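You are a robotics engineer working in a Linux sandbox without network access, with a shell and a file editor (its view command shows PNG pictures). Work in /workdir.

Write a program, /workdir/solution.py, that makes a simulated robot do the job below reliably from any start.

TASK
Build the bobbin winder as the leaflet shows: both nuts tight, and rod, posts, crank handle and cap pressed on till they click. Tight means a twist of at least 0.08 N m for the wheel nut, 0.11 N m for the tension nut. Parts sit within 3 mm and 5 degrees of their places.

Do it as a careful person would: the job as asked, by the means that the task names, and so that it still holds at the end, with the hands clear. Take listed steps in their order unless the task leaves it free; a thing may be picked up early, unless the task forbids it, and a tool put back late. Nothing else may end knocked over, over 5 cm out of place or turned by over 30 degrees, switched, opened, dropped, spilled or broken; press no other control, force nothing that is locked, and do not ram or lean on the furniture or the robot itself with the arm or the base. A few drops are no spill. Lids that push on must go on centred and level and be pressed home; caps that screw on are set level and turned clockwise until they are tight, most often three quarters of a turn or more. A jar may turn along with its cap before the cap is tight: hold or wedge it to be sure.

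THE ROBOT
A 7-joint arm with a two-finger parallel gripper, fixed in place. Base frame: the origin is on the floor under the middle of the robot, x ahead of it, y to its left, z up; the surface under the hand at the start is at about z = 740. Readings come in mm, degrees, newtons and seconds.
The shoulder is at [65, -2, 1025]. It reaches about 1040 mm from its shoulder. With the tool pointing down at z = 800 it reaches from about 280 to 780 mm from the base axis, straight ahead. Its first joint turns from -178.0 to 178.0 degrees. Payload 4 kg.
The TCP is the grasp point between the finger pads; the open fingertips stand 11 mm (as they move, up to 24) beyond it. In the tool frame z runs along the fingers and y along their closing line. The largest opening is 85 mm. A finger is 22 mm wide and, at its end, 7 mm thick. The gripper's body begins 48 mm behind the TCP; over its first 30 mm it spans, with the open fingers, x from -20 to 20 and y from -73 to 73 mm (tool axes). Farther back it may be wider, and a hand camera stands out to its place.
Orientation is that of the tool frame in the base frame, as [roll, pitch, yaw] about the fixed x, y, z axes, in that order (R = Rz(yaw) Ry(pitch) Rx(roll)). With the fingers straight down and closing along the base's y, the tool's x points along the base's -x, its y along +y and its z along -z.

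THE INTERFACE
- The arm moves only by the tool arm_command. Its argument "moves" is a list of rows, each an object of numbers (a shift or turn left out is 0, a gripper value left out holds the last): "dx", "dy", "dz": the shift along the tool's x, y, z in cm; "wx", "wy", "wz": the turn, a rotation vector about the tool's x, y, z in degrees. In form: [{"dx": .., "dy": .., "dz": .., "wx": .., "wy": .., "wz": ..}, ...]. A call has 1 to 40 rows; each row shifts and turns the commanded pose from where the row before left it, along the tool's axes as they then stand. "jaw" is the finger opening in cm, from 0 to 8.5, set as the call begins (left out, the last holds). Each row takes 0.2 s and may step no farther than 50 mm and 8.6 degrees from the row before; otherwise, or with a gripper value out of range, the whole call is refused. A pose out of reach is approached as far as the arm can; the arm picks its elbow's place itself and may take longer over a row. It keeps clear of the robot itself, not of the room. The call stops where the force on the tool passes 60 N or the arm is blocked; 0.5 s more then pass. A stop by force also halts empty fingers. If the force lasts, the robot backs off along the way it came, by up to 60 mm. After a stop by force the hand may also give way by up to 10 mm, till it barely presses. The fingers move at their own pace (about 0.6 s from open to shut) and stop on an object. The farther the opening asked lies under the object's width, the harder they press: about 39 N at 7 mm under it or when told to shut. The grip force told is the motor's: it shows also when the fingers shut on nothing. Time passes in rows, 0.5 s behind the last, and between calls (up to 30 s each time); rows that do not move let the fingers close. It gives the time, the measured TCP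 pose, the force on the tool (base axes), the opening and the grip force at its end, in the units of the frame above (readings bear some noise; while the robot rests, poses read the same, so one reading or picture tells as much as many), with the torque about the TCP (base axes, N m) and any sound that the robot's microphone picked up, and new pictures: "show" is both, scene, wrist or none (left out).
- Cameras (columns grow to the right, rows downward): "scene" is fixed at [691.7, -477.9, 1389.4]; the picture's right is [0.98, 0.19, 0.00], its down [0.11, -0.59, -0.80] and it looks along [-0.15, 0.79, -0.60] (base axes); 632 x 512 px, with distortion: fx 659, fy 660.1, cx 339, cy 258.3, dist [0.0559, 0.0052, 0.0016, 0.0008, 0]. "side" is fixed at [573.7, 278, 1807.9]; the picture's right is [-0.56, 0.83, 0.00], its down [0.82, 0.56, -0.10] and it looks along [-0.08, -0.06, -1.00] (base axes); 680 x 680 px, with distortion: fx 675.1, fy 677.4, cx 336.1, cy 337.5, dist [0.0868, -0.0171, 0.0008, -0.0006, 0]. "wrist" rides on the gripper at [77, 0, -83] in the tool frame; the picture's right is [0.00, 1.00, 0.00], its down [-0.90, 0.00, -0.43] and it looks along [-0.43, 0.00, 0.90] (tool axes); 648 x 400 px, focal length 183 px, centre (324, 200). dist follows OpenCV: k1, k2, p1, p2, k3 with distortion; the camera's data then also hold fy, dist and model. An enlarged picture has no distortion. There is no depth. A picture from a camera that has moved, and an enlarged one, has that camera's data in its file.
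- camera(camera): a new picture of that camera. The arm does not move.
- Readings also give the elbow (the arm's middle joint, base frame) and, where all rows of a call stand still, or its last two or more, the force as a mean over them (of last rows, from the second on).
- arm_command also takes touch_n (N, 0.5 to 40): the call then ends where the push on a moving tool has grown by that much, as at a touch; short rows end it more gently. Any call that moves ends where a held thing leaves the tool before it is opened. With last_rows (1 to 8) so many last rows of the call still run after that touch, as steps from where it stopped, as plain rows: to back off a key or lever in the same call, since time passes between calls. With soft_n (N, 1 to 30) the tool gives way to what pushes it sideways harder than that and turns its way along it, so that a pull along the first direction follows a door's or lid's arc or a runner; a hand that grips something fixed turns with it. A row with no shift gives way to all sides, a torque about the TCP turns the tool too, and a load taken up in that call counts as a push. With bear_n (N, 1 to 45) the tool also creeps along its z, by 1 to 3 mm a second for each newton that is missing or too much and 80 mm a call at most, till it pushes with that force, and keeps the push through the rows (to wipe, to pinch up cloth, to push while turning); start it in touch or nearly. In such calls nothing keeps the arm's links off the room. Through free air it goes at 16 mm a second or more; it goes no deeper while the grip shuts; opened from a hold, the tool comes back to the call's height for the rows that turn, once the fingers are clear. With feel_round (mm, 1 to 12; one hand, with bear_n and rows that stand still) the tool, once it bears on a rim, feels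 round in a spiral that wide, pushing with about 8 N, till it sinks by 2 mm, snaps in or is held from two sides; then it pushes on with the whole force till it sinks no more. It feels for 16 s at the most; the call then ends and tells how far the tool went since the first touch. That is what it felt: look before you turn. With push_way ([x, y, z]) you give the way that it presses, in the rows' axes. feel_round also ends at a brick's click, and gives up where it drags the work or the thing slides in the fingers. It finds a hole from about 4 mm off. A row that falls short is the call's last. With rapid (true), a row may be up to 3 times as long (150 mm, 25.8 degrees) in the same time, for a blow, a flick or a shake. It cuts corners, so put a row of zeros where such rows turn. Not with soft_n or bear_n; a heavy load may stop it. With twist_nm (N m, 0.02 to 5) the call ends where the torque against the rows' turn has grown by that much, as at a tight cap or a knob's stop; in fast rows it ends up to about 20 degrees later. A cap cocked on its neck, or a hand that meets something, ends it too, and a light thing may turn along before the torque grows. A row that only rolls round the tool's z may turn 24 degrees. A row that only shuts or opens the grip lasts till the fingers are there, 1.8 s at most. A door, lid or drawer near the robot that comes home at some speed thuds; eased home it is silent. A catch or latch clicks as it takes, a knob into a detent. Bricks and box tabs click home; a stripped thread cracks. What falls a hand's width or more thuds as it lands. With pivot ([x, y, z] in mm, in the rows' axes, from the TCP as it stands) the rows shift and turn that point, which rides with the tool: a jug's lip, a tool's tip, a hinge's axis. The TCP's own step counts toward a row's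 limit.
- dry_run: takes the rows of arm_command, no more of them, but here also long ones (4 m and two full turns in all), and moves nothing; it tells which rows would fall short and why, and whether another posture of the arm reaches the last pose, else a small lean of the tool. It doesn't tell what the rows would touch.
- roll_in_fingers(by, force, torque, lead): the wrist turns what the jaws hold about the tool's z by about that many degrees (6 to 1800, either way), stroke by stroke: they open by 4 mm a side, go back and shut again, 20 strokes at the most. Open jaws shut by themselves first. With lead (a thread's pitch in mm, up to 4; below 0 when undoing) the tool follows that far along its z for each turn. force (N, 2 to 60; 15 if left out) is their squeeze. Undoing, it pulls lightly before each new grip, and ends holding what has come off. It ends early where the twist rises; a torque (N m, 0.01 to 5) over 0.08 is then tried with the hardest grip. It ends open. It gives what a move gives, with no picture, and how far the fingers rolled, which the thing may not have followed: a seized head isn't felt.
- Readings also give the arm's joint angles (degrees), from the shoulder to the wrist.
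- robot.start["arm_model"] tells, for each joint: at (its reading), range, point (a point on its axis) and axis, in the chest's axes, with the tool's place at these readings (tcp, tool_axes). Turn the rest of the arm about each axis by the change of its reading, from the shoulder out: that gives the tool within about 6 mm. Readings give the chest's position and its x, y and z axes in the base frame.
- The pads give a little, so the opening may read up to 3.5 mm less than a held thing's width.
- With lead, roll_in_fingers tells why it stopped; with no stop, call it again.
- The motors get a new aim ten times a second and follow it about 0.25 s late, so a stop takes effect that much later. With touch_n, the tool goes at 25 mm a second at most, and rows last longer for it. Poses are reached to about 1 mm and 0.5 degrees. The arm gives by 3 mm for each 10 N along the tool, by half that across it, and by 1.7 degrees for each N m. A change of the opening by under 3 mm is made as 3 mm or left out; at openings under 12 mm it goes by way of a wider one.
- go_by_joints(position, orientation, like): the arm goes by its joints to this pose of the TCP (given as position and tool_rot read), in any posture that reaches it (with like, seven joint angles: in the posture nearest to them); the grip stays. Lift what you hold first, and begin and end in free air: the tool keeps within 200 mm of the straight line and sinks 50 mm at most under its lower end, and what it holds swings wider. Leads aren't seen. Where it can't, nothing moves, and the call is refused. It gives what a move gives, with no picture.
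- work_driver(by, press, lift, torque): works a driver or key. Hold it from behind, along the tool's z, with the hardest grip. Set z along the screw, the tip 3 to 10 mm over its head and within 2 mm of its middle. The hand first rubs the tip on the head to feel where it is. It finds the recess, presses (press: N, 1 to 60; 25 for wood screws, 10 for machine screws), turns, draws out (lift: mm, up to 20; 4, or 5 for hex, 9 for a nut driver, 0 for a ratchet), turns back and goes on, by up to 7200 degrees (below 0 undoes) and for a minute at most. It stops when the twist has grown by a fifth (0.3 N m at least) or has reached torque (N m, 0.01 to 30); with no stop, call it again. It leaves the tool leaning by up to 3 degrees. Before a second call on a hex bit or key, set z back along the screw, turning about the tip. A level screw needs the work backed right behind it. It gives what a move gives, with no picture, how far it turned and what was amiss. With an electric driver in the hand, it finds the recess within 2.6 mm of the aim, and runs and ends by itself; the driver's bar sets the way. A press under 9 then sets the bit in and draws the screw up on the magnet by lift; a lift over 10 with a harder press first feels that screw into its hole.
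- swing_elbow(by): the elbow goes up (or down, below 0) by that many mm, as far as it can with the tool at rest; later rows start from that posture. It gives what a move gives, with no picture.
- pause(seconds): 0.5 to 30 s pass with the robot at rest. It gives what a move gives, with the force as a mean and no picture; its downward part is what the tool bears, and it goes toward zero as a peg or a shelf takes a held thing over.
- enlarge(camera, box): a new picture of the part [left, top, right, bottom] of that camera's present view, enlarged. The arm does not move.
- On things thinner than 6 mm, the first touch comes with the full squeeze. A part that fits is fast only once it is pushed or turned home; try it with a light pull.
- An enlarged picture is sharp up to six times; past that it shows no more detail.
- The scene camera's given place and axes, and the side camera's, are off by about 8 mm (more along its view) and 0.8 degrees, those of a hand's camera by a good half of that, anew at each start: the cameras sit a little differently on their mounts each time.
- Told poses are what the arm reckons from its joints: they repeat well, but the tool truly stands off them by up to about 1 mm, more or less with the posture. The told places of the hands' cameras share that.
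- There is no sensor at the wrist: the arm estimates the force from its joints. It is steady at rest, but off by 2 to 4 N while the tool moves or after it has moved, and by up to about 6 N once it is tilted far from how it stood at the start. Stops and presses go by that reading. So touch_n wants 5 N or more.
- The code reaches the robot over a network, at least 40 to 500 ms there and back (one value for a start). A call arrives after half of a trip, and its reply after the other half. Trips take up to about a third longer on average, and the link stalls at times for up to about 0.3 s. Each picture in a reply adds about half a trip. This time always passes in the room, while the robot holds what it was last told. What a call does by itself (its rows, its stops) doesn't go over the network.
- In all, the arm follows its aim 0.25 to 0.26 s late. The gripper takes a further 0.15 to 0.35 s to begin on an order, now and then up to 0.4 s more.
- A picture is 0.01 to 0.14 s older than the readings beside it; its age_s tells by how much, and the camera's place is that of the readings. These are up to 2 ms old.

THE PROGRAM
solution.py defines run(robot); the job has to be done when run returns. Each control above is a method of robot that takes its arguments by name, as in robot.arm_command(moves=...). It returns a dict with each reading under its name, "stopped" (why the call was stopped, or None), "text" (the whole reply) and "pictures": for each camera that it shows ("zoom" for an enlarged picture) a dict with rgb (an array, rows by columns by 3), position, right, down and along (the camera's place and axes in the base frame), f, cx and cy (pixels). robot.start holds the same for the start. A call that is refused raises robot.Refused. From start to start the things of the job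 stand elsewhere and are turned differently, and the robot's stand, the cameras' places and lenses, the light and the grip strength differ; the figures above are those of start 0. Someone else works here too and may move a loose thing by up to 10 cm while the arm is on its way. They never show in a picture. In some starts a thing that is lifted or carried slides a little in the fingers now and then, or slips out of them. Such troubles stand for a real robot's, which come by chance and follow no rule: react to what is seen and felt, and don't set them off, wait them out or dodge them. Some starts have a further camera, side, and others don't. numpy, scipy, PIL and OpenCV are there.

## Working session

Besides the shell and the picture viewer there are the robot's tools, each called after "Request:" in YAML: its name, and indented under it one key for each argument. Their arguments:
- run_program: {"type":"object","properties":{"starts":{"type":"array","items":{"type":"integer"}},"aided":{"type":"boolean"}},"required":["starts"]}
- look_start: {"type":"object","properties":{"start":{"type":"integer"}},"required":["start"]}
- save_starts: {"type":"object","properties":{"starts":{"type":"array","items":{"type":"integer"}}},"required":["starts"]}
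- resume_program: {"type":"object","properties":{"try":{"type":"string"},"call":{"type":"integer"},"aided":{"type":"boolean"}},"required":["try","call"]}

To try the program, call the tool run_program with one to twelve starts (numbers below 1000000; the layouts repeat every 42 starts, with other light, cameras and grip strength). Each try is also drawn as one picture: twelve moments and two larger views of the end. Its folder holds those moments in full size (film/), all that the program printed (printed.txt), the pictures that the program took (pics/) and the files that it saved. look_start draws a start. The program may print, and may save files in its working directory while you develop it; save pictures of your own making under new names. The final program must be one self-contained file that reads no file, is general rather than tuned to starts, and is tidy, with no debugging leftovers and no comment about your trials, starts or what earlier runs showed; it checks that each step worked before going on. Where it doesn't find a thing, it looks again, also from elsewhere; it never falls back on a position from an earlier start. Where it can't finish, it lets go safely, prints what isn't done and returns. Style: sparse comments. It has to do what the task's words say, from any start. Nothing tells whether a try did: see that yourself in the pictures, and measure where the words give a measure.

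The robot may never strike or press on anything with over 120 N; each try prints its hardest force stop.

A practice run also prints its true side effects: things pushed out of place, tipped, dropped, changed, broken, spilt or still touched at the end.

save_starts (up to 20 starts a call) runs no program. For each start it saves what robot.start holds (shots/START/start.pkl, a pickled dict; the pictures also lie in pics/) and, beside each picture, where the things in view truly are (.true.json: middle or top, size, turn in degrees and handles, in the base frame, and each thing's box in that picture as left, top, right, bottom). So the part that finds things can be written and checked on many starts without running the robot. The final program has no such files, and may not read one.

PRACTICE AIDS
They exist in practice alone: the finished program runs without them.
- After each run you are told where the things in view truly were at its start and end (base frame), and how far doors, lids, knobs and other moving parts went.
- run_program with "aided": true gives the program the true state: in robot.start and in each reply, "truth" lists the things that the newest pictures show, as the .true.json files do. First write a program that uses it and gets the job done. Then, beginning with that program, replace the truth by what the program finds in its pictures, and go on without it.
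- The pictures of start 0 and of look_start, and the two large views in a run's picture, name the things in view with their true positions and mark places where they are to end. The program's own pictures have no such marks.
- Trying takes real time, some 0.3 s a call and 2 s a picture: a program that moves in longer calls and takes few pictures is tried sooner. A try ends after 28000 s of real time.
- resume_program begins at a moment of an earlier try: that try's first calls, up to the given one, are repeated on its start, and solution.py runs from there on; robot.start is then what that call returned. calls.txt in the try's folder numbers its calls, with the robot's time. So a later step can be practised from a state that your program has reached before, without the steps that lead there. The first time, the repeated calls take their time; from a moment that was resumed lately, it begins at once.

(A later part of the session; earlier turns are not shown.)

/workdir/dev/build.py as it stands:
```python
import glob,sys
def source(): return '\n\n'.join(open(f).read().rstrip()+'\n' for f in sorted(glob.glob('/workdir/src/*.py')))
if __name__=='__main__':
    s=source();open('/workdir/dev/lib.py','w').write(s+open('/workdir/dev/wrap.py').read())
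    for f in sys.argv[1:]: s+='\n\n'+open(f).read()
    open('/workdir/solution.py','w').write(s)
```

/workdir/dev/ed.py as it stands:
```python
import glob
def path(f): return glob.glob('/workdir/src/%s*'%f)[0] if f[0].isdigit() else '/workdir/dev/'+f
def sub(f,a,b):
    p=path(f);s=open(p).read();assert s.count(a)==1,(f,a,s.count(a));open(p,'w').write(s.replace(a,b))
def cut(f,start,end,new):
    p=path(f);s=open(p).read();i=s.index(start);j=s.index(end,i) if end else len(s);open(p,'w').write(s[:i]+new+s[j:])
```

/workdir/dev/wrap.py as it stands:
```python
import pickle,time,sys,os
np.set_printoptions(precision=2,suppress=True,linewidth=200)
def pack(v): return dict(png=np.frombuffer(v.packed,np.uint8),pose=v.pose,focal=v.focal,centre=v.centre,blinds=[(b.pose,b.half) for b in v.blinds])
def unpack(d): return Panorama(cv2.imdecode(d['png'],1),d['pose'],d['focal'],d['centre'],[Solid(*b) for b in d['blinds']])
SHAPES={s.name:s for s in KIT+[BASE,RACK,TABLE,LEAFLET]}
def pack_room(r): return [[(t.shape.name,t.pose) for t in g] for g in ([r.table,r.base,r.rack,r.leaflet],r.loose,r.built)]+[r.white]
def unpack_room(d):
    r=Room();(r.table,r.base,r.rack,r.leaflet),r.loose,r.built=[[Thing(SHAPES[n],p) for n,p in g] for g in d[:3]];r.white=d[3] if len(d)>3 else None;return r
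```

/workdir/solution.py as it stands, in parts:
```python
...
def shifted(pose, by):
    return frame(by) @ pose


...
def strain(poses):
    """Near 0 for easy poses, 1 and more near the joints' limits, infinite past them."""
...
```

```bash
cd /workdir && cat src/80_handling.py src/90_job.py
```

```text
# ---------------------------------------------------------------- handling parts

GIVE = 0.3  # how far the arm yields outward at a light touch
LEAD = 1.0  # of the nuts' threads
LEANS = span(32, 4)
PECKS = sorted(grid(span(4, 1), span(2, 1)) @ [[1.3, 0, 0], [0.65, 1.15, 0]],
               key=lambda peck: norm((peck + 0.1 * X) * [1, 1.7, 0]))


class Handler(Scout):
    """Takes parts up, sets them down and fits them."""

    def __init__(self, robot):
        super().__init__(robot)
        self.taken_at, self.width, self.first_fit = None, 0.0, 0.0

    def lower(self, pose, step, touch):
        """Goes to the pose unless the hand meets something; tells how far above it the hand stays."""
        arm = self.arm
        before = arm.force
        for _ in range(4):
            start = arm.pose
            if (arm.line(pose, step, touch_n=touch) or norm(arm.force - before) > 0.6 * touch
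                    or norm((arm.pose - start)[:3, 3]) < 1):
                break
        return arm.pose[2, 3] - pose[2, 3]

    def ease(self, clear=0.0):
        self.arm.shift(Z * (self.arm.pose[2, 3] - self.arm.aim[2, 3] + clear))

    def rise(self, by):
        self.arm.glide(within_reach(between(self.arm.aim, shifted(self.arm.aim, Z * by), 8)))

    def reach_round(self, thing, pose, opening):
        """Brings the open fingers down beside a thing."""
        clear = thing.top + 10 - Body(opening).lowest(pose)
        self.travel(within_reach(shifted(pose, Z * clear)), opening)
        high = self.lower(pose, 3, 9)
        if high > 1.5 and self.arm.stopped:
            self.rise(clear)
            raise Setback(f"the fingers met something beside the {thing.shape.name}")
        if abs(high) > 0.9 and not self.arm.stopped:
            self.arm.shift(-high * Z)

    def take(self, thing, plan):
        arm, (pose, opening, drop) = self.arm, plan.take
        self.reach_round(thing, pose, opening)
        if drop:
            self.lower(shifted(pose, -drop * Z), 1, 6)
            self.ease(0.4 + tip_reach(plan.width) - tip_reach(opening))
        arm.jaw(0)
        if not -4 < arm.opening - plan.width < 1.5:
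            found = arm.opening
            arm.jaw(opening)
            self.rise(thing.shape.height + 20)
            raise Setback(f"the fingers shut to {found:.1f} mm in place of the {thing.shape.name}")
        self.room.loose.remove(thing)
        planned = inv(plan.leave.pose) @ shifted(plan.goal.pose, Z * plan.leave.drop)
        off = (inv(arm.pose) @ shifted(pose, -drop * Z))[:3, 3]
        self.held, self.width = Thing(thing.shape, shifted(planned, off * [1, 0, 1])), arm.opening
        self.taken_at = arm.pose
        self.first_fit = self.gauge([(0.1, 0, 0), (3.5, 0, 0)], 0.3)
        self.rise(25)

    def holding(self):
        return self.held and self.arm.opening > max(2.0, self.width - 4)

    def let_go(self, opening):
        arm = self.arm
        thing = Thing(self.held.shape, arm.pose @ self.held.pose)
        arm.jaw(opening)
        self.held = None
        self.rise(thing.top + 12 - Body(opening).lowest(arm.aim))

    def withdraw(self):
        """Lifts the hand clear, and lays anything that it holds on a bare place."""
        arm = self.arm
        if self.held and not self.holding():
            self.held = None
        arm.line(self.raised(arm.aim, Body(arm.opening, self.held), 130), 8)
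        if self.held:
            thing = Thing(self.held.shape, self.taken_at @ self.held.pose)
            spot = free_spots(self.room, thing)[0]
            slew = turn(Z, bearing(outward(spot)) - bearing(outward(thing.middle)))
            pose = shifted(about(thing.middle, slew) @ self.taken_at, spot - thing.middle)
            pose = shifted(pose, Z * (spot[2] - Body(arm.opening, self.held).lowest(pose)))
            self.travel(within_reach(shifted(pose, 25 * Z)))
            self.lower(within_reach(pose), 1.5, 6)
            self.let_go(arm.opening + 10)
        arm.line(self.raised(arm.aim, Body(arm.opening), 170))

    def gauge(self, leeways, enough):
        """Sees how the held part sits, with more leeway across, along and in tilt till it fits."""
        arm, held, shape = self.arm, self.held, self.held.shape
        if not self.holding():
            raise Setback(f"the {shape.name} has slipped out")
        view = arm.look(carry(arm.pose, held.middle), shape.reach + 10)
        tool, pad, best = arm.pose, Z * (tip_reach(arm.opening) - 7), None
        coarse, fine = patches([view], carry(tool, held.middle), shape.reach + 14, (2, 5),
                               self.room.solids())
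        for across, along, tilt in leeways:
            poses = [tool @ about(pad, turn(Y, a)) @ held.pose for a in span(tilt, 4)]
            shifts = grid(span(across, 0.7), [0], span(along, 0.8)) @ tool[:3, :3].T
            rough = inv(tool) @ best_pose(shape, poses, coarse, shifts, step=2, exact=True)

            def placing(x):
                return tool @ frame(x[:3]) @ about(pad, turn(Y, x[3])) @ rough

            spread = [1 if across else 0.03, 0.5, 1 if along else 0.03, 2 if tilt else 0.3]
            seen = Guess(shape, placing(fit_edges(shape, fine, placing, spread, [6, 4, 3, 2])), fine)
            if not best or seen.score > best.score + 0.15 * abs(best.score) + 8:
                best = seen
            if best.agreement > enough:
                break
        held.pose = inv(tool) @ best.pose
        return best.agreement

    def regauge(self):
        self.gauge([(0, 0.1, 0), (0, 10, 0), (8, 10, 0), (8, 10, 24)], 0.75 * max(self.first_fit, SURE))

    def gauge_by_touch(self, early):
        """Sets right the held part's distance from the camera, if it touched far too early or late."""
        sight = unit(self.held.middle - LENS[:3, 3])
        slope = self.arm.pose[2, :3] @ sight
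        telling = 1.5 < abs(early) < 8 and abs(slope) > 0.35
        if telling:
            self.held.pose = shifted(self.held.pose, -early / slope * sight)
        return telling

    def aim_for(self, goal, like):
        """The tool pose, turned much like the given one, that puts the held part at the goal."""
        axes = swing(like[:3, :3] @ self.held.axis, goal.axis) @ like[:3, :3]
        return frame(goal.place - axes @ self.held.place, axes)

    def set_down(self, plan):
        self.travel(shifted(plan.leave.pose, 16 * Z))
        self.regauge()
        pose = shifted(self.aim_for(plan.goal, plan.leave.pose), Z * plan.leave.drop)
        self.lower(shifted(pose, -0.7 * Z), 1.5, 6)
        self.let_go(plan.leave.opening)
        self.room.loose.append(plan.goal)

    def least_height(self, pose, heights, opening):
        """The first of these heights over a pose at which the hand has room to let go."""
        solids, bodies = self.room.solids(), [Body(self.arm.opening), Body(opening)]
        for height in heights:
            if all(body.gap(shifted(pose, Z * height), solids, 0.3) >= 0.3 for body in bodies):
                return height
        raise Setback(f"the {self.held.shape.name} sits too deep in the fingers")

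    def insert(self, step, plan):
        """Lowers the held part on to its pin or into its hole, trying round about if it meets the rim."""
        arm, (like, opening, drop), short = self.arm, plan.leave, SHORT_OF_HOME[step.finish]
        depth, misses = 16 if step.at is AXLE_AT else 8.5, 0
        self.travel(within_reach(shifted(like, Z * (step.rise - short - drop + 16))))
        self.glance_at_base()
        for _ in range(27):
            self.regauge()
            pose = self.aim_for(home_of(step, self.room), like)
            end = self.least_height(pose, np.arange(short + drop, step.rise - 3, 0.5), opening)
            aside = turn(Z, bearing(like[:3, 0])) @ PECKS[misses]
            pose = shifted(pose, aside - GIVE * outward(like[:3, 3]))
            self.lower(shifted(pose, Z * (step.rise + 3)), 4, 8)
            if not arm.stopped:
                arm.rest()
                arm.aim = between(arm.aim, arm.pose, count=2)[0]
            push = 0 if end > short else 2.5 if step.finish else 0.7
            high = self.lower(shifted(pose, Z * (end - push)), 1.2, 7) + end - push
            if high < max(end + 2.2, step.rise - depth) and high < step.rise - 2.2:
                break
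            arm.line(shifted(pose, Z * (max(high, step.rise) + 5)), 5)
            misses = 0 if self.gauge_by_touch(high - step.rise + 0.4) else misses + 1
        else:
            raise Setback(f"the {step.shape.name} would not go on")
        if high > end + 2:
            self.lower(shifted(pose, Z * end), 1.2, 12)
        self.ease()
        self.let_go(opening)

    def free_way(self, point, opening, but, rolls, turns=(0,)):
        """Easy and free tool poses with the fingertips at a point, turned about the vertical there."""
        roll, lean = grid(rolls, LEANS).T
        axes = turn(Z, turns) @ leaning(point, roll, lean)[:, None]
        ways = frame(point - axes[..., 2] * tip_reach(opening), axes)
        costs = (strain(ways) + strain(shifted(ways, 25 * Z))).max(1) + np.abs(lean) / 15 + np.abs(roll) / 500
        body, solids = Body(opening), self.room.solids(but, self.room.base)
        for k in np.argsort(costs)[:np.isfinite(costs).sum()]:
            if body.gap(ways[k], solids, 3) >= 3:
                return ways[k]
        raise Setback("there is no room for the hand")

    def press(self, thing, high, force):
        """Presses on a part's top, astride any pin, till it clicks or bears the force; tells if it did."""
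        arm, shape = self.arm, thing.shape
        bore = shape.profile[:, 0].min()
        opening = min(2 * bore + 3, 2 * shape.radius - 5) if bore else 0
        top = thing.place + Z * (shape.height + high)
        pose, = self.free_way(top, opening, thing, span(120, 15))
        self.travel(shifted(pose, 22 * Z), opening)
        clicks, before = arm.clicks, arm.force
        self.lower(shifted(pose, -(high + 3) * Z), 1.5, 6)
        spot = arm.pose[:3, 3]

        def done():
            return arm.clicks > clicks or (arm.force - before)[2] > force

        while not done() and spot[2] - arm.aim[2, 3] < 45 and arm.pose[2, 3] > pose[2, 3] - high - 5:
            if not arm.shift(LEVEL * (spot - arm.pose[:3, 3] + 0.15 * (arm.force - before)) - 2.5 * Z):
                break
        pressed = done()
        arm.line(shifted(pose, 4 * Z), 4)
        self.rise(20)
        return pressed

    def tighten(self, thing, high):
        """Turns a nut down its thread; tells whether it stopped hard."""
        nut, width = Thing(thing.shape, shifted(thing.pose, Z * high)), 2 * thing.shape.radius
        upright = frame(nut.place + Z * (3.5 + tip_reach(width)), leaning(nut.place, -45, 0))
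        if np.isfinite(strain(upright) + strain(shifted(upright, 25 * Z))):
            self.reach_round(nut, upright, width + 9)
            tight = self.roll_nut()
        else:
            arc = self.free_way(nut.place + 5 * Z, width, thing, [0], -span(45, 7.5))
            self.reach_round(nut, arc[0], width + 9)
            tight = self.swing_nut(arc, width, high)
        self.rise(25)
        return tight

    def roll_nut(self):
        arm, rolled, tight = self.arm, 0.0, False
        while not tight and rolled < 3600:
            for by, torque in [(900, 0.2)] + 3 * [(60, 0.3)]:
                reply = arm.note(arm.robot.roll_in_fingers(by=by, lead=LEAD, torque=torque))
                rolled += max(reply["fingers rolled"], 100)
                if "twist" not in (arm.stopped or ""):
                    break
                tight = True
        arm.aim = arm.pose
        return tight

    def swing_nut(self, arc, width, high):
        """Turns a nut with a leaning hand, a quarter turn at a time."""
        arm, sunk, stops = self.arm, 0.0, 0
        arc = shifted(arc, np.linspace(0, -LEAD / 4, len(arc))[:, None] * Z)
        while stops < 4 and sunk < high + 3:
            way = shifted(arc, -min(sunk, high) * Z)
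            arm.jaw(width - 6)
            arm.follow(way[1:], twist_nm=0.27)
            stops = stops + 1 if "torque" in (arm.stopped or "") else 0
            sunk += 0 if stops else LEAD / 4
            arm.jaw(width + 9)
            arm.glide(way[norm(way - arm.aim, axis=(1, 2)).argmin()::-1])
        return stops == 4

    def turn_crank(self):
        """Turns the wheel by its crank till that points along the base."""
        arm, room = self.arm, self.room
        wheel, handle = room.part(WHEEL), room.part(HANDLE)
        lever = HANDLE if handle else CRANK_PIN
        for _ in range(4):
            self.check(handle or wheel)
            by = np.clip(wrap(bearing(room.base.pose[:3, 0]) - bearing(wheel.pose[:3, 0])), -110, 110)
            if abs(by) < (1.8 if handle else 12):
                return
            crank, opening = Thing(lever, wheel.pose @ frame(CRANK)), 2 * lever.radius + 6
            over = np.degrees(np.arcsin(3 / CRANK[0])) * np.sign(by)
            arc = np.array([about(wheel.place, turn(Z, a))
                            for a in (*np.linspace(0, by + over, 3 + int(abs(by + over) / 2.5)), by)])
            holds = arc @ crank.pose @ frame(Z * (lever.height - 5))
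            yaw, lean = grid((0, 180), LEANS).T
            tilts = turn(np.cross(outward(wheel.place), Z), lean)
            axes = tilts[:, None] @ holds[:, :3, :3] @ pointing_down(yaw)[:, None]
            ways = frame(holds[:, :3, 3] - axes[..., 2] * (tip_reach(opening) - 4), axes)
            way = ways[(strain(ways).max(1) + np.abs(lean) / 15).argmin()]
            self.reach_round(crank, way[0], opening)
            arm.follow(way[1:], touch_n=12)
            self.rise(lever.height + 10)
            room.turn_wheel(bearing(arm.pose[:3, 0]) - bearing(way[0, :3, 0]))

    def check(self, thing, rise=0.0):
        """How far above its place a built part is seen; None if it is not seen there."""
        room, shape, wheel = self.room, thing.shape, self.room.part(WHEEL)
        poses, radius = [thing.pose], shape.reach + 14 + rise / 3
        if shape is HANDLE:
            poses = [about(wheel.place, turn(Z, yaw)) @ thing.pose for yaw in span(35, 5)]
            radius += 15
        views = self.close_views(thing.middle, shape.height / 2, radius, but=thing)
        coarse, fine = self.patches_of(thing, views, radius + 4)
        shifts = grid(span(2, 1), span(2, 1), np.arange(-2, rise + 3))
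        seen = refined(shape, best_pose(shape, poses, coarse, shifts, exact=True), fine, leeway=1)
        high = seen.place[2] - thing.place[2]
        if seen.agreement < LIKELY or high < -2.5:
            return None
        if shape in (WHEEL, HANDLE):
            crank = seen.pose[:3, 0] if shape is WHEEL else seen.place - wheel.place
            room.turn_wheel(bearing(crank) - bearing(wheel.pose[:3, 0]))
        if shape is not SPRING and norm((seen.place - thing.place) * LEVEL) > 1.4:
            self.refit_base()
        return high
# ---------------------------------------------------------------- the job

class Builder(Handler):
    def __init__(self, robot):
        super().__init__(robot)
        self.troubles = (Setback, robot.Refused, ValueError, cv2.error)
        self.to_do = list(STEPS)

    def bring(self, step):
        room, shape = self.room, step.shape
        goal = Thing(shape, shifted(home_of(step, room).pose, Z * SHORT_OF_HOME[step.finish]))
        things = sorted((thing for thing in room.loose if thing.shape is shape),
                        key=lambda thing: norm(thing.place - goal.place))
        for thing in things:
            for moved in range(4):
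                self.inspect(thing)
                plan = plan_part(room, thing, goal, (step.rise - SHORT_OF_HOME[step.finish]) / 3, moved)
                if not plan:
                    break
                self.take(thing, plan)
                if plan.goal is goal:
                    return self.insert(step, plan)
                self.set_down(plan)
                thing = plan.goal
        raise Setback(f"there is no way to take the {shape.name}" if things
                      else f"no {shape.name} is to be seen")

    def secure(self, step, thing, clicked):
        """Presses or screws a part home, and sees that it is there."""
        firm = not step.finish or step.finish == "press" and clicked
        for _ in range(4):
            high = self.check(thing, step.rise)
            if high is None:
                self.room.built.remove(thing)
                raise Setback(f"the {step.shape.name} is not at its place")
            if firm and high < 2.5:
                return
            if step.finish == "screw":
                firm = self.tighten(thing, high)
            else:
                firm = self.press(thing, high, 52 if step.finish else 10) or firm
        raise Setback(f"the {step.shape.name} would not go home")

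    def do(self, step):
        room, clicks = self.room, self.arm.clicks
        if len(room.built) + len(self.to_do) == len(STEPS):
            if step.shape not in self.missing() or self.check(home_of(step, room), step.rise) is None:
                if step.shape is HANDLE:
                    self.turn_crank()
                self.bring(step)
            room.built.append(home_of(step, room))
        self.secure(step, room.built[-1], self.arm.clicks > clicks)
        self.to_do.pop(0)

    def persist(self, action, *arguments):
        """Does something; after a setback frees the hand, looks about anew and tries again."""
        for attempt in range(6):
            try:
                if attempt and self.room.white is not None:
                    self.withdraw()
                    self.survey()
                return action(*arguments)
            except self.troubles as trouble:
                print(f"Setback: {trouble}.")
        raise Setback("too many setbacks")

    def prepare(self):
        self.find_layout()
        self.calibrate()
        self.survey()

    def build(self):
        try:
            self.persist(self.prepare)
            for step in STEPS:
                self.persist(self.do, step)
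            self.persist(self.turn_crank)
            print(f"The bobbin winder is built; {self.arm.clicks} clicks were heard.")
        except Setback:
            left = ", ".join(step.shape.name for step in self.to_do)
            print("Not done:", left or "setting the crank straight")
        finally:
            if self.room.table:
                with contextlib.suppress(*self.troubles):
                    self.withdraw()


def run(robot):
    Builder(robot).build()
```

```bash
cd /workdir && cat src/50_arm.py src/68_steps.py src/70_pilot.py
```

```text
# ---------------------------------------------------------------- the arm

SHOULDER = np.array([60.0, 0, 1024.9])
UPPER_ARM, FOREARM, HAND_LENGTH = 420.8, 314.3, 309.5


def pointing_down(yaw):
    """Tool axes with the fingers down and the camera's side toward this bearing."""
    return turn(Z, yaw) @ np.diag([1.0, -1, -1])


def posture(poses):
    """Joint angles with the elbow up; NaN out of reach."""
    wrist = poses[..., :3, 3] - HAND_LENGTH * poses[..., :3, 2] - SHOULDER
    cosine = ((wrist ** 2).sum(-1) - UPPER_ARM ** 2 - FOREARM ** 2) / (2 * UPPER_ARM * FOREARM)
    elbow = np.arccos(np.where(np.abs(cosine) < 1, cosine, np.nan))
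    slew = np.arctan2(wrist[..., 1], wrist[..., 0])
    lift = (np.arctan2(norm(wrist[..., :2], axis=-1), wrist[..., 2])
            - np.arctan2(FOREARM * np.sin(elbow), UPPER_ARM + FOREARM * np.cos(elbow)))
    forearm = turn(Z, np.degrees(slew)) @ turn(Y, np.degrees(np.nan_to_num(lift + elbow)))
    m = np.swapaxes(forearm, -1, -2) @ poses[..., :3, :3] * [-1, -1, 1]
    return np.degrees(np.stack([slew, lift, 0 * slew, elbow, -np.arctan2(m[..., 1, 2], m[..., 0, 2]),
                                np.arccos(np.clip(m[..., 2, 2], -1, 1)),
                                -np.arctan2(m[..., 2, 1], -m[..., 2, 0])], -1))


def tool_axes(joints):
    q = joints.T
    return turn(Z, q[0]) @ turn(Y, q[1] + q[3]) @ turn(Z, -q[4]) @ turn(Y, q[5]) @ turn(Z, 180 - q[6])


def strain(poses):
    """Near 0 for easy poses, 1 and more near the joints' limits, infinite past them."""
    q = posture(poses)
    slack = np.stack([(q[..., 3] - 16) / 25, (143 - q[..., 3]) / 14, (105 - np.abs(q[..., 4])) / 50,
                      (q[..., 5] - 16) / 20, (111 - q[..., 5]) / 10,
                      (152 - np.abs(q[..., 6])) / 40], -1)
    return np.where((slack > 0).all(-1), (np.clip(1 - slack, 0, 1) ** 2).sum(-1), np.inf)


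def within_reach(poses):
    """Poses moved toward or away from the robot, and tilted, till elbow and wrist can bend to them."""
    for _ in range(4):
        wrist = poses[..., :3, 3] - HAND_LENGTH * poses[..., :3, 2] - SHOULDER
        level, length = wrist * LEVEL, np.clip(norm(wrist, axis=-1, keepdims=True), 265, 729)
        poses = shifted(poses, unit(level) * np.sqrt(length ** 2 - wrist[..., 2:] ** 2) - level)
        joints = posture(poses)
        if not (joints[..., 5] > 114.5).any():
            break
        joints[..., 5] = np.minimum(joints[..., 5], 114)
        poses = frame(poses[..., :3, 3], tool_axes(joints))
    return poses


def outward(point):
    return unit((point - SHOULDER) * LEVEL)


def leaning(point, roll, lean):
    """Tool axes at a point: rolled from the easiest turn, with the fingers leaning outward."""
    return turn(np.cross(outward(point), Z), lean) @ pointing_down(bearing(outward(point)) + roll)


def between(a, b, step=30.0, step_turn=8.0, count=1):
    """Poses along the straight way from a, which is left out, to b."""
    way = b[:3, 3] - a[:3, 3]
    spin = Rotation.from_matrix(a[:3, :3].T @ b[:3, :3]).as_rotvec()
    count = max(count, int(np.ceil(max(norm(way) / step, np.degrees(norm(spin)) / step_turn))))
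    shares = np.arange(1, count + 1)[:, None] / count
    return frame(a[:3, 3] + shares * way, a[:3, :3] @ Rotation.from_rotvec(shares * spin).as_matrix())


def sweep(a, b, bow=0.0, step=42.0, step_turn=7.5):
    """Poses from a, which is left out, round the robot to b, drawn in midway by the bow."""
    start, end = posture(a), posture(b)
    if np.isnan(start + end).any():
        return between(a, b, step, step_turn)
    near, far = a[:3, 3] - SHOULDER, b[:3, 3] - SHOULDER
    slew = wrap(bearing(far) - bearing(near))
    way = turn(Z, -slew) @ far - near

    def along(shares):
        s = shares[:, None]
        places = near + s * way - bow * np.sin(np.pi * s) * outward(a[:3, 3])
        places = SHOULDER + (turn(Z, slew * shares) @ places[..., None])[..., 0]
        return within_reach(frame(places, tool_axes(start + s * (end - start))))

    shares = np.linspace(0, 1, 61)
    poses = along(shares)
    turns = Rotation.from_matrix(poses[:, :3, :3])
    lengths = np.maximum(norm(np.diff(poses[:, :3, 3], axis=0), axis=1) / step,
                         np.degrees((turns[:-1].inv() * turns[1:]).magnitude()) / step_turn)
    gone = np.append(0, np.cumsum(lengths + 1e-9))
    return along(np.interp(np.linspace(0, gone[-1], int(gone[-1]) + 2)[1:], gone, shares))


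class Arm:
    """The robot's controls, with the commanded pose (aim) kept beside the measured one."""

    def __init__(self, robot):
        self.robot, self.mount, self.clicks = robot, np.eye(4), 0
        self.note(robot.start)
        self.aim = self.pose
        picture = robot.start["pictures"]["wrist"]
        self.focal, self.centre = picture["f"], np.array([picture["cx"], picture["cy"]], float)
        self.size = np.array(picture["rgb"].shape[1::-1])

    def note(self, reply):
        rotation = Rotation.from_euler("xyz", reply["tool_rot"], degrees=True)
        self.pose = frame(reply["position"], rotation.as_matrix())
        self.joints, self.opening = np.array(reply["joint angles"]), reply["grip_width"]
        self.force, self.at_rest = np.array(reply["ft_force"]), False
        self.stopped, self.text = reply["stopped"], reply["text"]
        self.clicks += any(line.startswith("heard") and ("snap" in line or "click" in line)
                           for line in self.text.splitlines())
        return reply

    def follow(self, poses, **options):
        """Goes through these poses, a row each; tells whether it got to the last."""
        for first in range(0, len(poses), 40):
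            way = np.array([self.aim, *poses[first:first + 40]])
            rows = []
            for a, b in zip(way, way[1:]):
                step = inv(a) @ b
                spin = Rotation.from_matrix(step[:3, :3]).as_rotvec(degrees=True)
                rows.append(dict(zip(("dx", "dy", "dz", "wx", "wy", "wz"),
                                     map(float, (*step[:3, 3] / 10, *spin)))))
            self.note(self.robot.arm_command(moves=rows, **options))
            self.aim = way[-1]
            if "out of reach" in self.text:
                self.aim = self.pose
                return False
            if self.stopped:
                fine = np.vstack([between(a, b, 0.1, 0.1) for a, b in zip(way, way[1:])])
                self.aim = fine[norm((fine - self.pose) * [20, 20, 20, 1], axis=(1, 2)).argmin()]
                return False
        return True

    def glide(self, poses, **options):
        """Follows poses through free air, where the measured pose tells how the aim has drifted."""
        if not self.follow(poses, **options):
            raise Setback(self.stopped or "a pose was out of reach")
        self.aim = between(self.aim, self.pose, count=3)[0]

    def line(self, pose, step=30.0, **options):
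        return self.follow(between(self.aim, pose, step), **options)

    def shift(self, by, step=30.0, **options):
        return self.line(shifted(self.aim, by), step, **options)

    def jaw(self, opening):
        self.note(self.robot.arm_command(moves=[{}], jaw=float(np.clip(opening, 0, WIDE_OPEN)) / 10))

    def go_by_joints(self, pose):
        like = posture(pose)
        euler = Rotation.from_matrix(pose[:3, :3]).as_euler("xyz", degrees=True)
        try:
            self.note(self.robot.go_by_joints(
                position=pose[:3, 3].tolist(), orientation=euler.tolist(),
                like=(self.joints if np.isnan(like).any() else like).tolist()))
        except self.robot.Refused:
            return False
        self.aim = self.pose if self.stopped else pose
        return not self.stopped

    def rest(self):
        if not self.at_rest:
            self.note(self.robot.pause(seconds=0.8))
        self.at_rest = True

    def picture(self, middle=None, zoom=1.0):
        self.rest()
        if zoom <= 1:
            shot = self.robot.camera(camera="wrist")["pictures"]["wrist"]
        else:
            half = self.size / (2 * min(zoom, 6))
            middle = np.clip(middle, half, self.size - half)
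            box = [round(v) for v in (*(middle - half), *(middle + half))]
            shot = self.robot.enlarge(camera="wrist", box=box)["pictures"]["zoom"]
        told = camera_pose(shot)
        self.pose = told @ inv(LENS)
        return View(shot["rgb"], told @ self.mount, shot["f"], (shot["cx"] - 0.5, shot["cy"] - 0.5),
                    hand_solids(self.pose, self.opening))

    def blank(self, pose):
        """The view from a pose of the tool, without its picture."""
        return View(np.empty((*self.size[::-1], 0)), pose @ LENS @ self.mount, self.focal, self.centre,
                    hand_solids(pose, WIDE_OPEN))

    def look(self, point, radius):
        """An enlarged picture of a ball round this point."""
        pixels = self.blank(self.pose).project(point + radius * unit(grid(*[(-1, 0, 1)] * 3)))
        low, high = pixels.min(0), pixels.max(0)
        return self.picture((low + high) / 2, (self.size / (high - low)).min())

    def panorama(self, points, zoom=4):
        """The whole picture, pieced together from enlarged ones where it shows these points."""
        whole = self.picture()
        rgb = cv2.resize(whole.rgb, None, fx=zoom, fy=zoom)
        (width, height), tile = self.size, self.size // zoom
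        pixels = whole.project(points[whole.shows(points)])
        for column, row in np.unique(pixels // tile, axis=0).astype(int):
            sharp = self.picture((np.array([column, row]) + 0.5) * tile, zoom).rgb
            piece = rgb[row * height:(row + 1) * height, column * width:(column + 1) * width]
            sharp = cv2.resize(sharp, (width, height)).astype(np.float32)
            gain = (cv2.blur(piece.astype(np.float32), (91, 91)) + 2) / (cv2.blur(sharp, (91, 91)) + 2)
            piece[:] = np.clip(sharp * gain + 0.5, 0, 255)
        centre = zoom * (whole.centre + 0.5) - 0.5
        return Panorama(rgb, whole.pose, zoom * whole.focal, centre, whole.blinds)


def camera_pose(shot):
    u, _, vt = np.linalg.svd(np.column_stack([shot["right"], shot["down"], shot["along"]]))
    return frame(shot["position"], u @ vt)
# ---------------------------------------------------------------- the leaflet's steps

# A part ends at a height over a place on the base, and first meets its mate a rise above that.
Step = namedtuple("Step", "shape at height rise finish", defaults=[None])
STEPS = [
    Step(COLLAR, AXLE_AT, 0, 48.5),
    Step(COLLAR, SPINDLE_AT, 0, 29.6),
    Step(WHEEL, AXLE_AT, 10, 38.5),
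    Step(SPINDLE, SPINDLE_AT, 10, 19.6),
    Step(WHEEL_NUT, AXLE_AT, 37.5, 11, "screw"),
    Step(HANDLE, CRANK * LEVEL, CRANK[2], 14, "press"),
    Step(DISC, STUD_AT, 7.5, 39.1),
    Step(DISC, STUD_AT, 12.5, 34.1),
    Step(SPRING, STUD_AT, 17.3, 29.3),
    Step(TENSION_NUT, STUD_AT, 33.5, 13.1, "screw"),
    Step(GUIDE, GUIDE_AT, -12, 12, "press"),
    Step(RED_POST, RED_POST_AT, -12, 12, "press"),
    Step(ROD, ROD_AT, -12, 12, "press"),
    Step(SEAT, ROD_AT, 6, 78),
    Step(SPOOL, ROD_AT, 15, 69),
    Step(CAP, ROD_AT, 73, 11, "press"),
    Step(BOBBIN, PEGS_AT[0], 0, 12),
    Step(BOBBIN, PEGS_AT[1], 0, 12),
    Step(BOBBIN, SPINDLE_AT, 46, 12)]
SHORT_OF_HOME = {None: 0.0, "press": 1.5, "screw": 6.2}  # where a part comes to rest by itself


def home_of(step, room):
    carrier = room.part(WHEEL) if step.shape is HANDLE else room.base
    return Thing(step.shape, carrier.pose @ frame(step.at + Z * step.height))
# ---------------------------------------------------------------- moving about

class Pilot:
    """Takes the hand, and what it holds, round everything in the room."""

    def __init__(self, robot):
        self.arm, self.room = Arm(robot), Room()
        self.held = None  # a Thing whose pose is in the tool frame

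    def raised(self, pose, body, height):
        rise = self.room.table.place[2] + height - body.lowest(pose)
        return within_reach(shifted(pose, Z * max(0, rise)))

    def travel(self, target, opening=None):
        arm, solids = self.arm, self.room.solids()
        if not self.held and self.twisted():
            self.untwist()
        now = Body(arm.opening, self.held)
        then = now if opening is None else Body(opening)
        heights = [0, 40, 70, 100, 125, 170, 230, 300]
        if norm((target - arm.aim)[:2, 3]) > 130:
            heights = heights[1 if self.held else 4:]
        for height, bow in sorted(itertools.product(heights, (0, 70, 150)), key=lambda o: o[0] + o[1] / 3):
            a, b = self.raised(arm.aim, now, height), self.raised(target, then, height)
            way = sweep(a, b, bow, 12, 3)
            if all(body.gap(way, solids, 9) >= 9 for body in {now, then}):
                break
        jaw = {} if opening is None else {"jaw": opening / 10}
        if norm(a - arm.aim) > 1:
            arm.glide(between(arm.aim, a))
        arm.glide(sweep(arm.aim, b, bow, 15 if self.held else 42), **jaw)
        if norm(b - target) > 0.2:
            arm.glide(between(arm.aim, target))

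    def twisted(self):
        joints = self.arm.joints
        off = joints - posture(self.arm.aim)
        return abs(joints[2]) > 45 or abs(joints[4]) > 140 or not abs(off[4] + off[6]) < 90

    def untwist(self):
        """Goes up and back to an easy posture."""
        arm = self.arm
        body = Body(arm.opening, self.held)
        for height in (125, 330):
            arm.line(self.raised(arm.aim, body, height))
        place = SHOULDER * LEVEL + 380 * outward(arm.aim[:3, 3]) + Z * arm.aim[2, 3]
        if not arm.go_by_joints(frame(place, leaning(place, 0, 0))):
            raise Setback("the arm could not get back to an easy posture")

    def viewpoint(self, point, size, earlier=(), end_on=None, but=None):
        """A free pose that shows the point from close by, and from elsewhere than earlier views."""
        roll, lean, distance, ahead = grid(span(150, 15), [-25, -12, 0, 12, 22, 32, 42],
                                           [38, 70, 105, 150, 210], [0, 45]).T
        turns = leaning(point, roll, lean)
        poses = frame(point + turns[..., 0] * ahead[:, None] - turns[..., 2] * (size + distance)[:, None],
                      turns)
        eyes = (poses @ LENS)[:, :3, 3]
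        rolled = np.abs((posture(poses) - np.nan_to_num(posture(self.arm.aim)))[:, [4, 6]].sum(1))
        cost = strain(poses) + np.abs(lean) / 30 + distance / 110 + ahead / 200 + rolled / 400
        for view in earlier:
            cost += np.maximum(0, 36 - angle(eyes - point, view.eye - point)) / 15
        if end_on is not None:
            cost += 5 * np.maximum(0, 0.7 - np.abs(unit(eyes - point) @ end_on))
        screens = [solid for solid in self.room.solids(but) if solid.distance(point[None])[0] > 0]
        for way in (Z, X, -X, Y, -Y):
            cost += hidden(screens, point + 6 * way, eyes)
        solids, body = self.room.solids(), Body(WIDE_OPEN)
        for k in np.argsort(cost)[:np.isfinite(cost).sum()]:
            if body.gap(poses[k], solids, 14) >= 14:
                return poses[k]
        raise Setback("no free place to look from")
```

```bash
cd /workdir/dev && python3 - <<'E'
from ed import *
sub('80','''        costs = (strain(ways) + strain(shifted(ways, 25 * Z))).max(1) + np.abs(lean) / 15 + np.abs(roll) / 500
''','''        strains = strain(ways) + strain(shifted(ways, 25 * Z))
        costs = strains.max(1) + np.abs(lean) / 15 + np.abs(roll) / 500
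''')
E
cd /workdir && python3 dev/build.py && awk 'length>108 {print FILENAME": "FNR": "length}' solution.py; python3 -m pyflakes solution.py 2>&1 | head; cd dev; export OMP_NUM_THREADS=1; time python3 t26.py 048_start31 | tail -8; time python3 t26.py 048_start31 -250 0 | tail -8; free -m; df -h /workdir | tail -1
```

```text
python3.13: No module named pyflakes
collar 2.1(12>12) | collar 1.0(0>0) | wheel 2.1(31>31) | spindle 0.5(0>0) | nut 1.2(12>12) lean16 | handle crank22 5.9(24>24) 3.1(53>37) lean16 | disc 0.7(0>0) | disc 1.6(0>0 d3) | spring 1.3(12>12) | nut 0.5(0>0) roll | post 4.0(37>53) lean0 | post 0.1(0>0) lean0 | rod 0.1(0>0) lean0 | seat 2.7(31>31) | spool 2.9(53>53) | cap 0.6(0>0) lean0 | bobbin 0.7(0>0) | bobbin 0.7(0>0) | bobbin 0.8(0>0) | end crank12 | 
collar 2.2(12>12) | collar 1.4(0>0) | wheel 0.6(0>0) | spindle 1.3(24>24) | nut 1.2(12>12) roll | handle crank25 3.8(0>0) 3.3(53>37) lean0 | disc 1.6(12>12) | disc 2.8(24>24 d6) | spring 3.1(53>53) | nut 0.5(0>0) roll | post 4.3(37>53) lean0 | post 0.1(0>0) lean0 | rod 0.1(0>0) lean0 | seat 2.7(31>31) | spool 0.6(12>12) | cap 0.8(0>0) lean0 | bobbin 0.7(0>0) | bobbin 1.2(12>12) | bobbin 1.3(12>12) | end crank0 | 
               total        used        free      shared  buff/cache   available
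Mem:            3984         376        3488          13         376        3608
Swap:              0           0           0
/dev/vda        252G  9.6G   72G  12% /
real	0m16.414s
user	0m16.096s
sys	0m0.264s

real	0m19.698s
user	0m19.432s
sys	0m0.267s
```

```bash
cd /workdir && cat src/75_survey.py; sed -n 1,40p src/10_geometry.py
```

```text
# ---------------------------------------------------------------- looking about

class Scout(Pilot):
    """Finds things with the hand's camera."""

    def __init__(self, robot):
        super().__init__(robot)
        self.heights, self.phantoms = itertools.cycle([380, 310, 350, 260]), []

    def find_layout(self):
        arm = self.arm
        eye = camera_pose(arm.robot.start["pictures"]["scene"])
        centre = eye[:3, 3] + eye[:3, 2] * (TABLE_HEIGHT - eye[2, 3]) / eye[2, 2]
        high = TABLE_HEIGHT + 410
        arm.shift(Z * (high - arm.aim[2, 3]), jaw=WIDE_OPEN / 10)
        views = []
        for aside in (0, -25, 25):
            place = SHOULDER * LEVEL + 340 * turn(Z, aside) @ outward(centre) + Z * high
            arm.go_by_joints(frame(place, leaning(place, 0, 25)))
            views.append(arm.picture())
            for roll in (-110, 110):
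                arm.follow(sweep(arm.aim, frame(place, leaning(place, roll, 5))))
                views.append(arm.picture())
            self.room = rough_layout(views, find_slab(TABLE, views, centre, 760))
            if self.fit_mount(views, [5, 4, 3, 2, 2], 0.01) > 0.2:
                return
        raise Setback("the base is not to be seen")

    def fit_mount(self, views, reaches, leeway):
        """Fits the base and the camera's seat on the hand together."""
        base = self.room.base
        x = fit_edges(BASE, views, slid(base.pose), [5, 5, leeway, 2, 3, 3, 5, 0.5, 0.5, 0.5], reaches,
                      mounting=lambda x: twist(x[4:]))
        self.arm.mount = self.arm.mount @ twist(x[4:])
        base.pose = max((slid(base.pose)(x), slid(base.pose)(x) @ HALF_TURN),
                        key=lambda pose: agreement(BASE, pose, views))
        return agreement(BASE, base.pose, views)

    def base_views(self):
        arm, room, wide, close = self.arm, self.room, [], []
        for roll, height, lean in ((125, 130, 0), (60, 210, 0), (0, 120, 20), (0, 120, -12),
                                   (-60, 120, 0), (-125, 190, 0)):
            place = room.base.place + Z * height
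            poses = within_reach(shifted(frame(place, leaning(place, roll, lean)),
                                         np.arange(0, 200, 20)[:, None] * (Z / 2 - outward(place))))
            freest = max(poses, key=lambda pose: Body(WIDE_OPEN).gap(pose, room.solids(), 35))
            self.travel(freest, WIDE_OPEN)
            wide.append(arm.picture())
            close += [arm.look(carry(room.base.pose, X * x), 80) for x in (-80, 80)]
        return wide, close

    def refit_base(self):
        room, (wide, close) = self.room, self.base_views()
        pose = room.fit_slab(room.base, [room.base.pose], wide)
        room.move_base(fitted(BASE, pose, close, [2, 2, 0.01, 1], room.solids(room.table, room.base)))

    def calibrate(self):
        arm, room, (wide, close) = self.arm, self.room, self.base_views()
        mount = arm.mount
        self.fit_mount(wide, [8, 6, 4, 3, 2], 1)
        for view in close:
            view.pose = view.pose @ inv(mount) @ arm.mount
        self.fit_mount(close, [4, 3], 1)
        if self.fit_mount(close, [3, 2, 2], 1) < 0.25:
            raise Setback("the base does not look as the leaflet shows it")
        for slab, under in ((room.table, BASE.thickness), (room.rack, BASE.thickness - RACK.thickness)):
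            slab.pose = shifted(slab.pose, Z * (room.base.place[2] - under - slab.place[2]))

    def panoramas(self, marks, count, height):
        """Sharp pictures from high up that together show each mark from several sides."""
        arm, room, offers = self.arm, self.room, []
        solids, screens, body = room.solids(), room.screens(), Body(WIDE_OPEN)
        for x, y, roll in grid(span(400, 100), np.arange(-350, 200, 100), span(120, 60)):
            eye = carry(room.table.pose, (x, y, height))
            turned = leaning(eye, roll, np.interp(norm((eye - SHOULDER)[:2]), [300, 750], [5, 25]))
            pose = within_reach(frame(eye - turned @ LENS[:3, 3], turned))
            if strain(pose) < 0.5 and body.gap(pose, solids, 40) >= 40:
                view = arm.blank(pose)
                offers.append((pose, view.shows(marks, screens) * (angle(view.eye - marks, Z) < 50)
                               * unit(view.eye - marks)[:, 2]))
        chosen, wanted = [], np.ones(len(marks))
        while offers and len(chosen) < count:
            pose, shown = max(offers, key=lambda offer: offer[1] @ wanted)
            chosen.append((pose, shown))
            wanted *= 1 - 0.7 * shown
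            offers = [o for o in offers if norm(((o[0] - pose) @ LENS)[:3, 3]) > 130]
        views = []
        for pose, shown in sorted(chosen, key=lambda offer: bearing(offer[0][:3, 3])):
            if shown.any():
                self.travel(pose, WIDE_OPEN)
                views.append(arm.panorama(marks[shown > 0]))
        return views

    def glance_at_base(self):
        room, views = self.room, [self.arm.picture()]
        solids = room.solids(room.table, room.base) + self.held.shape.solids(self.arm.pose @ self.held.pose)
        pose = fitted(BASE, room.base.pose, views, [1, 1, 0.03, 0.5], solids)
        if agreement(BASE, pose, views, solids) < 0.2:
            raise Setback("the base is not where it was")

    def missing(self):
        shapes = list(KIT)
        for thing in self.room.built + self.room.loose:
            shapes.remove(thing.shape)
        return shapes

    def survey(self):
        """Finds every loose part anew, from other heights too if one is missing."""
        before = self.room.base.pose
        self.search(anew=True)
        if self.room.base.pose is not before:
            self.refit_base()
        for _ in range(2):
            if self.missing():
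                self.search()

    def search(self, anew=False):
        room, height = self.room, next(self.heights)
        views = self.panoramas(room.ground(30).reshape(-1, 3) + 8 * Z, round(2660 / height), height)
        if anew:
            room.fit_furniture([view.shrunk(4) for view in views])
            room.loose = []
        room.loose += racked_parts(room, views, self.missing())
        small = [view.shrunk(4) for view in views]
        groups = blobs(room, small)
        room.loose += [thing for thing in find_parts(room, views, groups, self.missing(), room.white)
                       if all(norm(thing.middle - place) > 12 for place in self.phantoms)]

        def promise(spots):
            tints = colours_at(small, spots + 4 * Z) - room.white
            return min(len(spots), 150) * sum(tint_share(shape, tints) for shape in self.missing())

        groups = [unexplained(spots, room.solids(room.table)) for spots in groups]
        groups = sorted(filter(len, groups), key=promise, reverse=True)
        if room.part(WHEEL):
            quarter = grid(range(0, 46, 2), range(0, 46, 2), [CRANK[2]])
            groups += [carry(pose, quarter) for pose in yawed(room.part(WHEEL).pose, (0, 90, 180, 270))]
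        for spots in groups:
            spots = unexplained(spots, room.solids(room.table))
            if self.missing() and len(spots) >= 20 and np.ptp(spots, axis=0).max() < 170:
                with contextlib.suppress(Setback):
                    self.examine(spots)

    def examine(self, spots):
        """Looks closely for the missing parts on these spots."""
        room, wanted, centre, views = self.room, self.missing(), spots.mean(0) + 8 * Z, []
        size = max(shape.reach for shape in wanted)
        radius = norm(spots - centre, axis=1).max() + size + 15
        for _ in range(2):
            views += self.close_views(centre, 45, radius, earlier=views)
        found = [part for part in find_parts(room, views, [spots], wanted) if part.agreement > SURE]
        if not found:
            best = likeliest(guess_askew(room, shape, centre, 14 + shape.reach / 2, views)
                             for shape in set(wanted))
            found = [best] if best and best.agreement > SURE else []
        room.loose += found

    def close_views(self, point, size, radius, end_on=None, but=None, earlier=()):
        views = []
        for side in (end_on, None):
            self.travel(self.viewpoint(point, size, [*earlier, *views], side, but), WIDE_OPEN)
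            views.append(self.arm.look(point, radius))
        return views

    def patches_of(self, thing, views, radius):
        return patches(views, thing.middle, radius, (1.5, 4), self.room.solids(self.room.table, thing))

    def inspect(self, thing):
        """Looks closely at a loose part and sets its pose right."""
        shape, views = thing.shape, []
        size, radius = thing.top - thing.middle[2], shape.reach + 16
        end_on = thing.axis if thing.lies and shape in (HANDLE, CAP) else None
        mistakable = shape in (HANDLE, CAP) or shape is GUIDE and thing.lies
        for _ in range(2):
            views += self.close_views(thing.middle, size, radius, end_on, thing, views)
            coarse, fine = self.patches_of(thing, views, radius)
            poses = [best_pose(shape, end.swung(24, 4), coarse, level_shifts(10, 1), step=2)
                     for end in (thing, thing.reversed())[:1 + mistakable]]
            best = likeliest(refined(shape, pose, fine) for pose in poses)
            best = best.unless_beaten(tilted(best, fine))
            if best.agreement > SURE and (end_on is None or mouth_evidence(shape, best.pose, fine) > 0.3):
                break
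        if best.agreement < SURE:
            best = best.unless_beaten(guess_askew(self.room, shape, thing.middle, 16, views, thing))
        if best.agreement < LIKELY:
            self.phantoms.append(thing.middle)
            raise Setback(f"the {shape.name} is not where it was")
        thing.pose = best.pose
"""Builds the bobbin winder of the leaflet. Lengths are in mm, angles in degrees."""
import contextlib
import functools
import itertools
from collections import namedtuple

import cv2
import numpy as np
from scipy import ndimage
from scipy.optimize import linear_sum_assignment
from scipy.spatial.transform import Rotation

X, Y, Z = np.eye(3)
LEVEL = X + Y
norm = np.linalg.norm


class Setback(Exception):
    """A step went wrong and may be tried again."""


# ---------------------------------------------------------------- geometry

def unit(v):
    v = np.asarray(v, float)
    return v / (norm(v, axis=-1, keepdims=True) + 1e-12)


def angle(a, b):
    return np.degrees(np.arccos(np.clip((unit(a) * unit(b)).sum(-1), -1, 1)))


def wrap(degrees):
    return (degrees + 180) % 360 - 180


def bearing(v):
    return np.degrees(np.arctan2(v[1], v[0]))
```

```bash
cd /workdir && cp solution.py dev/solution_052.py; grep -n "print\|open(\|truth\|pickle" solution.py
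```

```text
2055:                print(f"Setback: {trouble}.")
2069:            print(f"The bobbin winder is built; {self.arm.clicks} clicks were heard.")
2072:            print("Not done:", left or "setting the crank straight")
```

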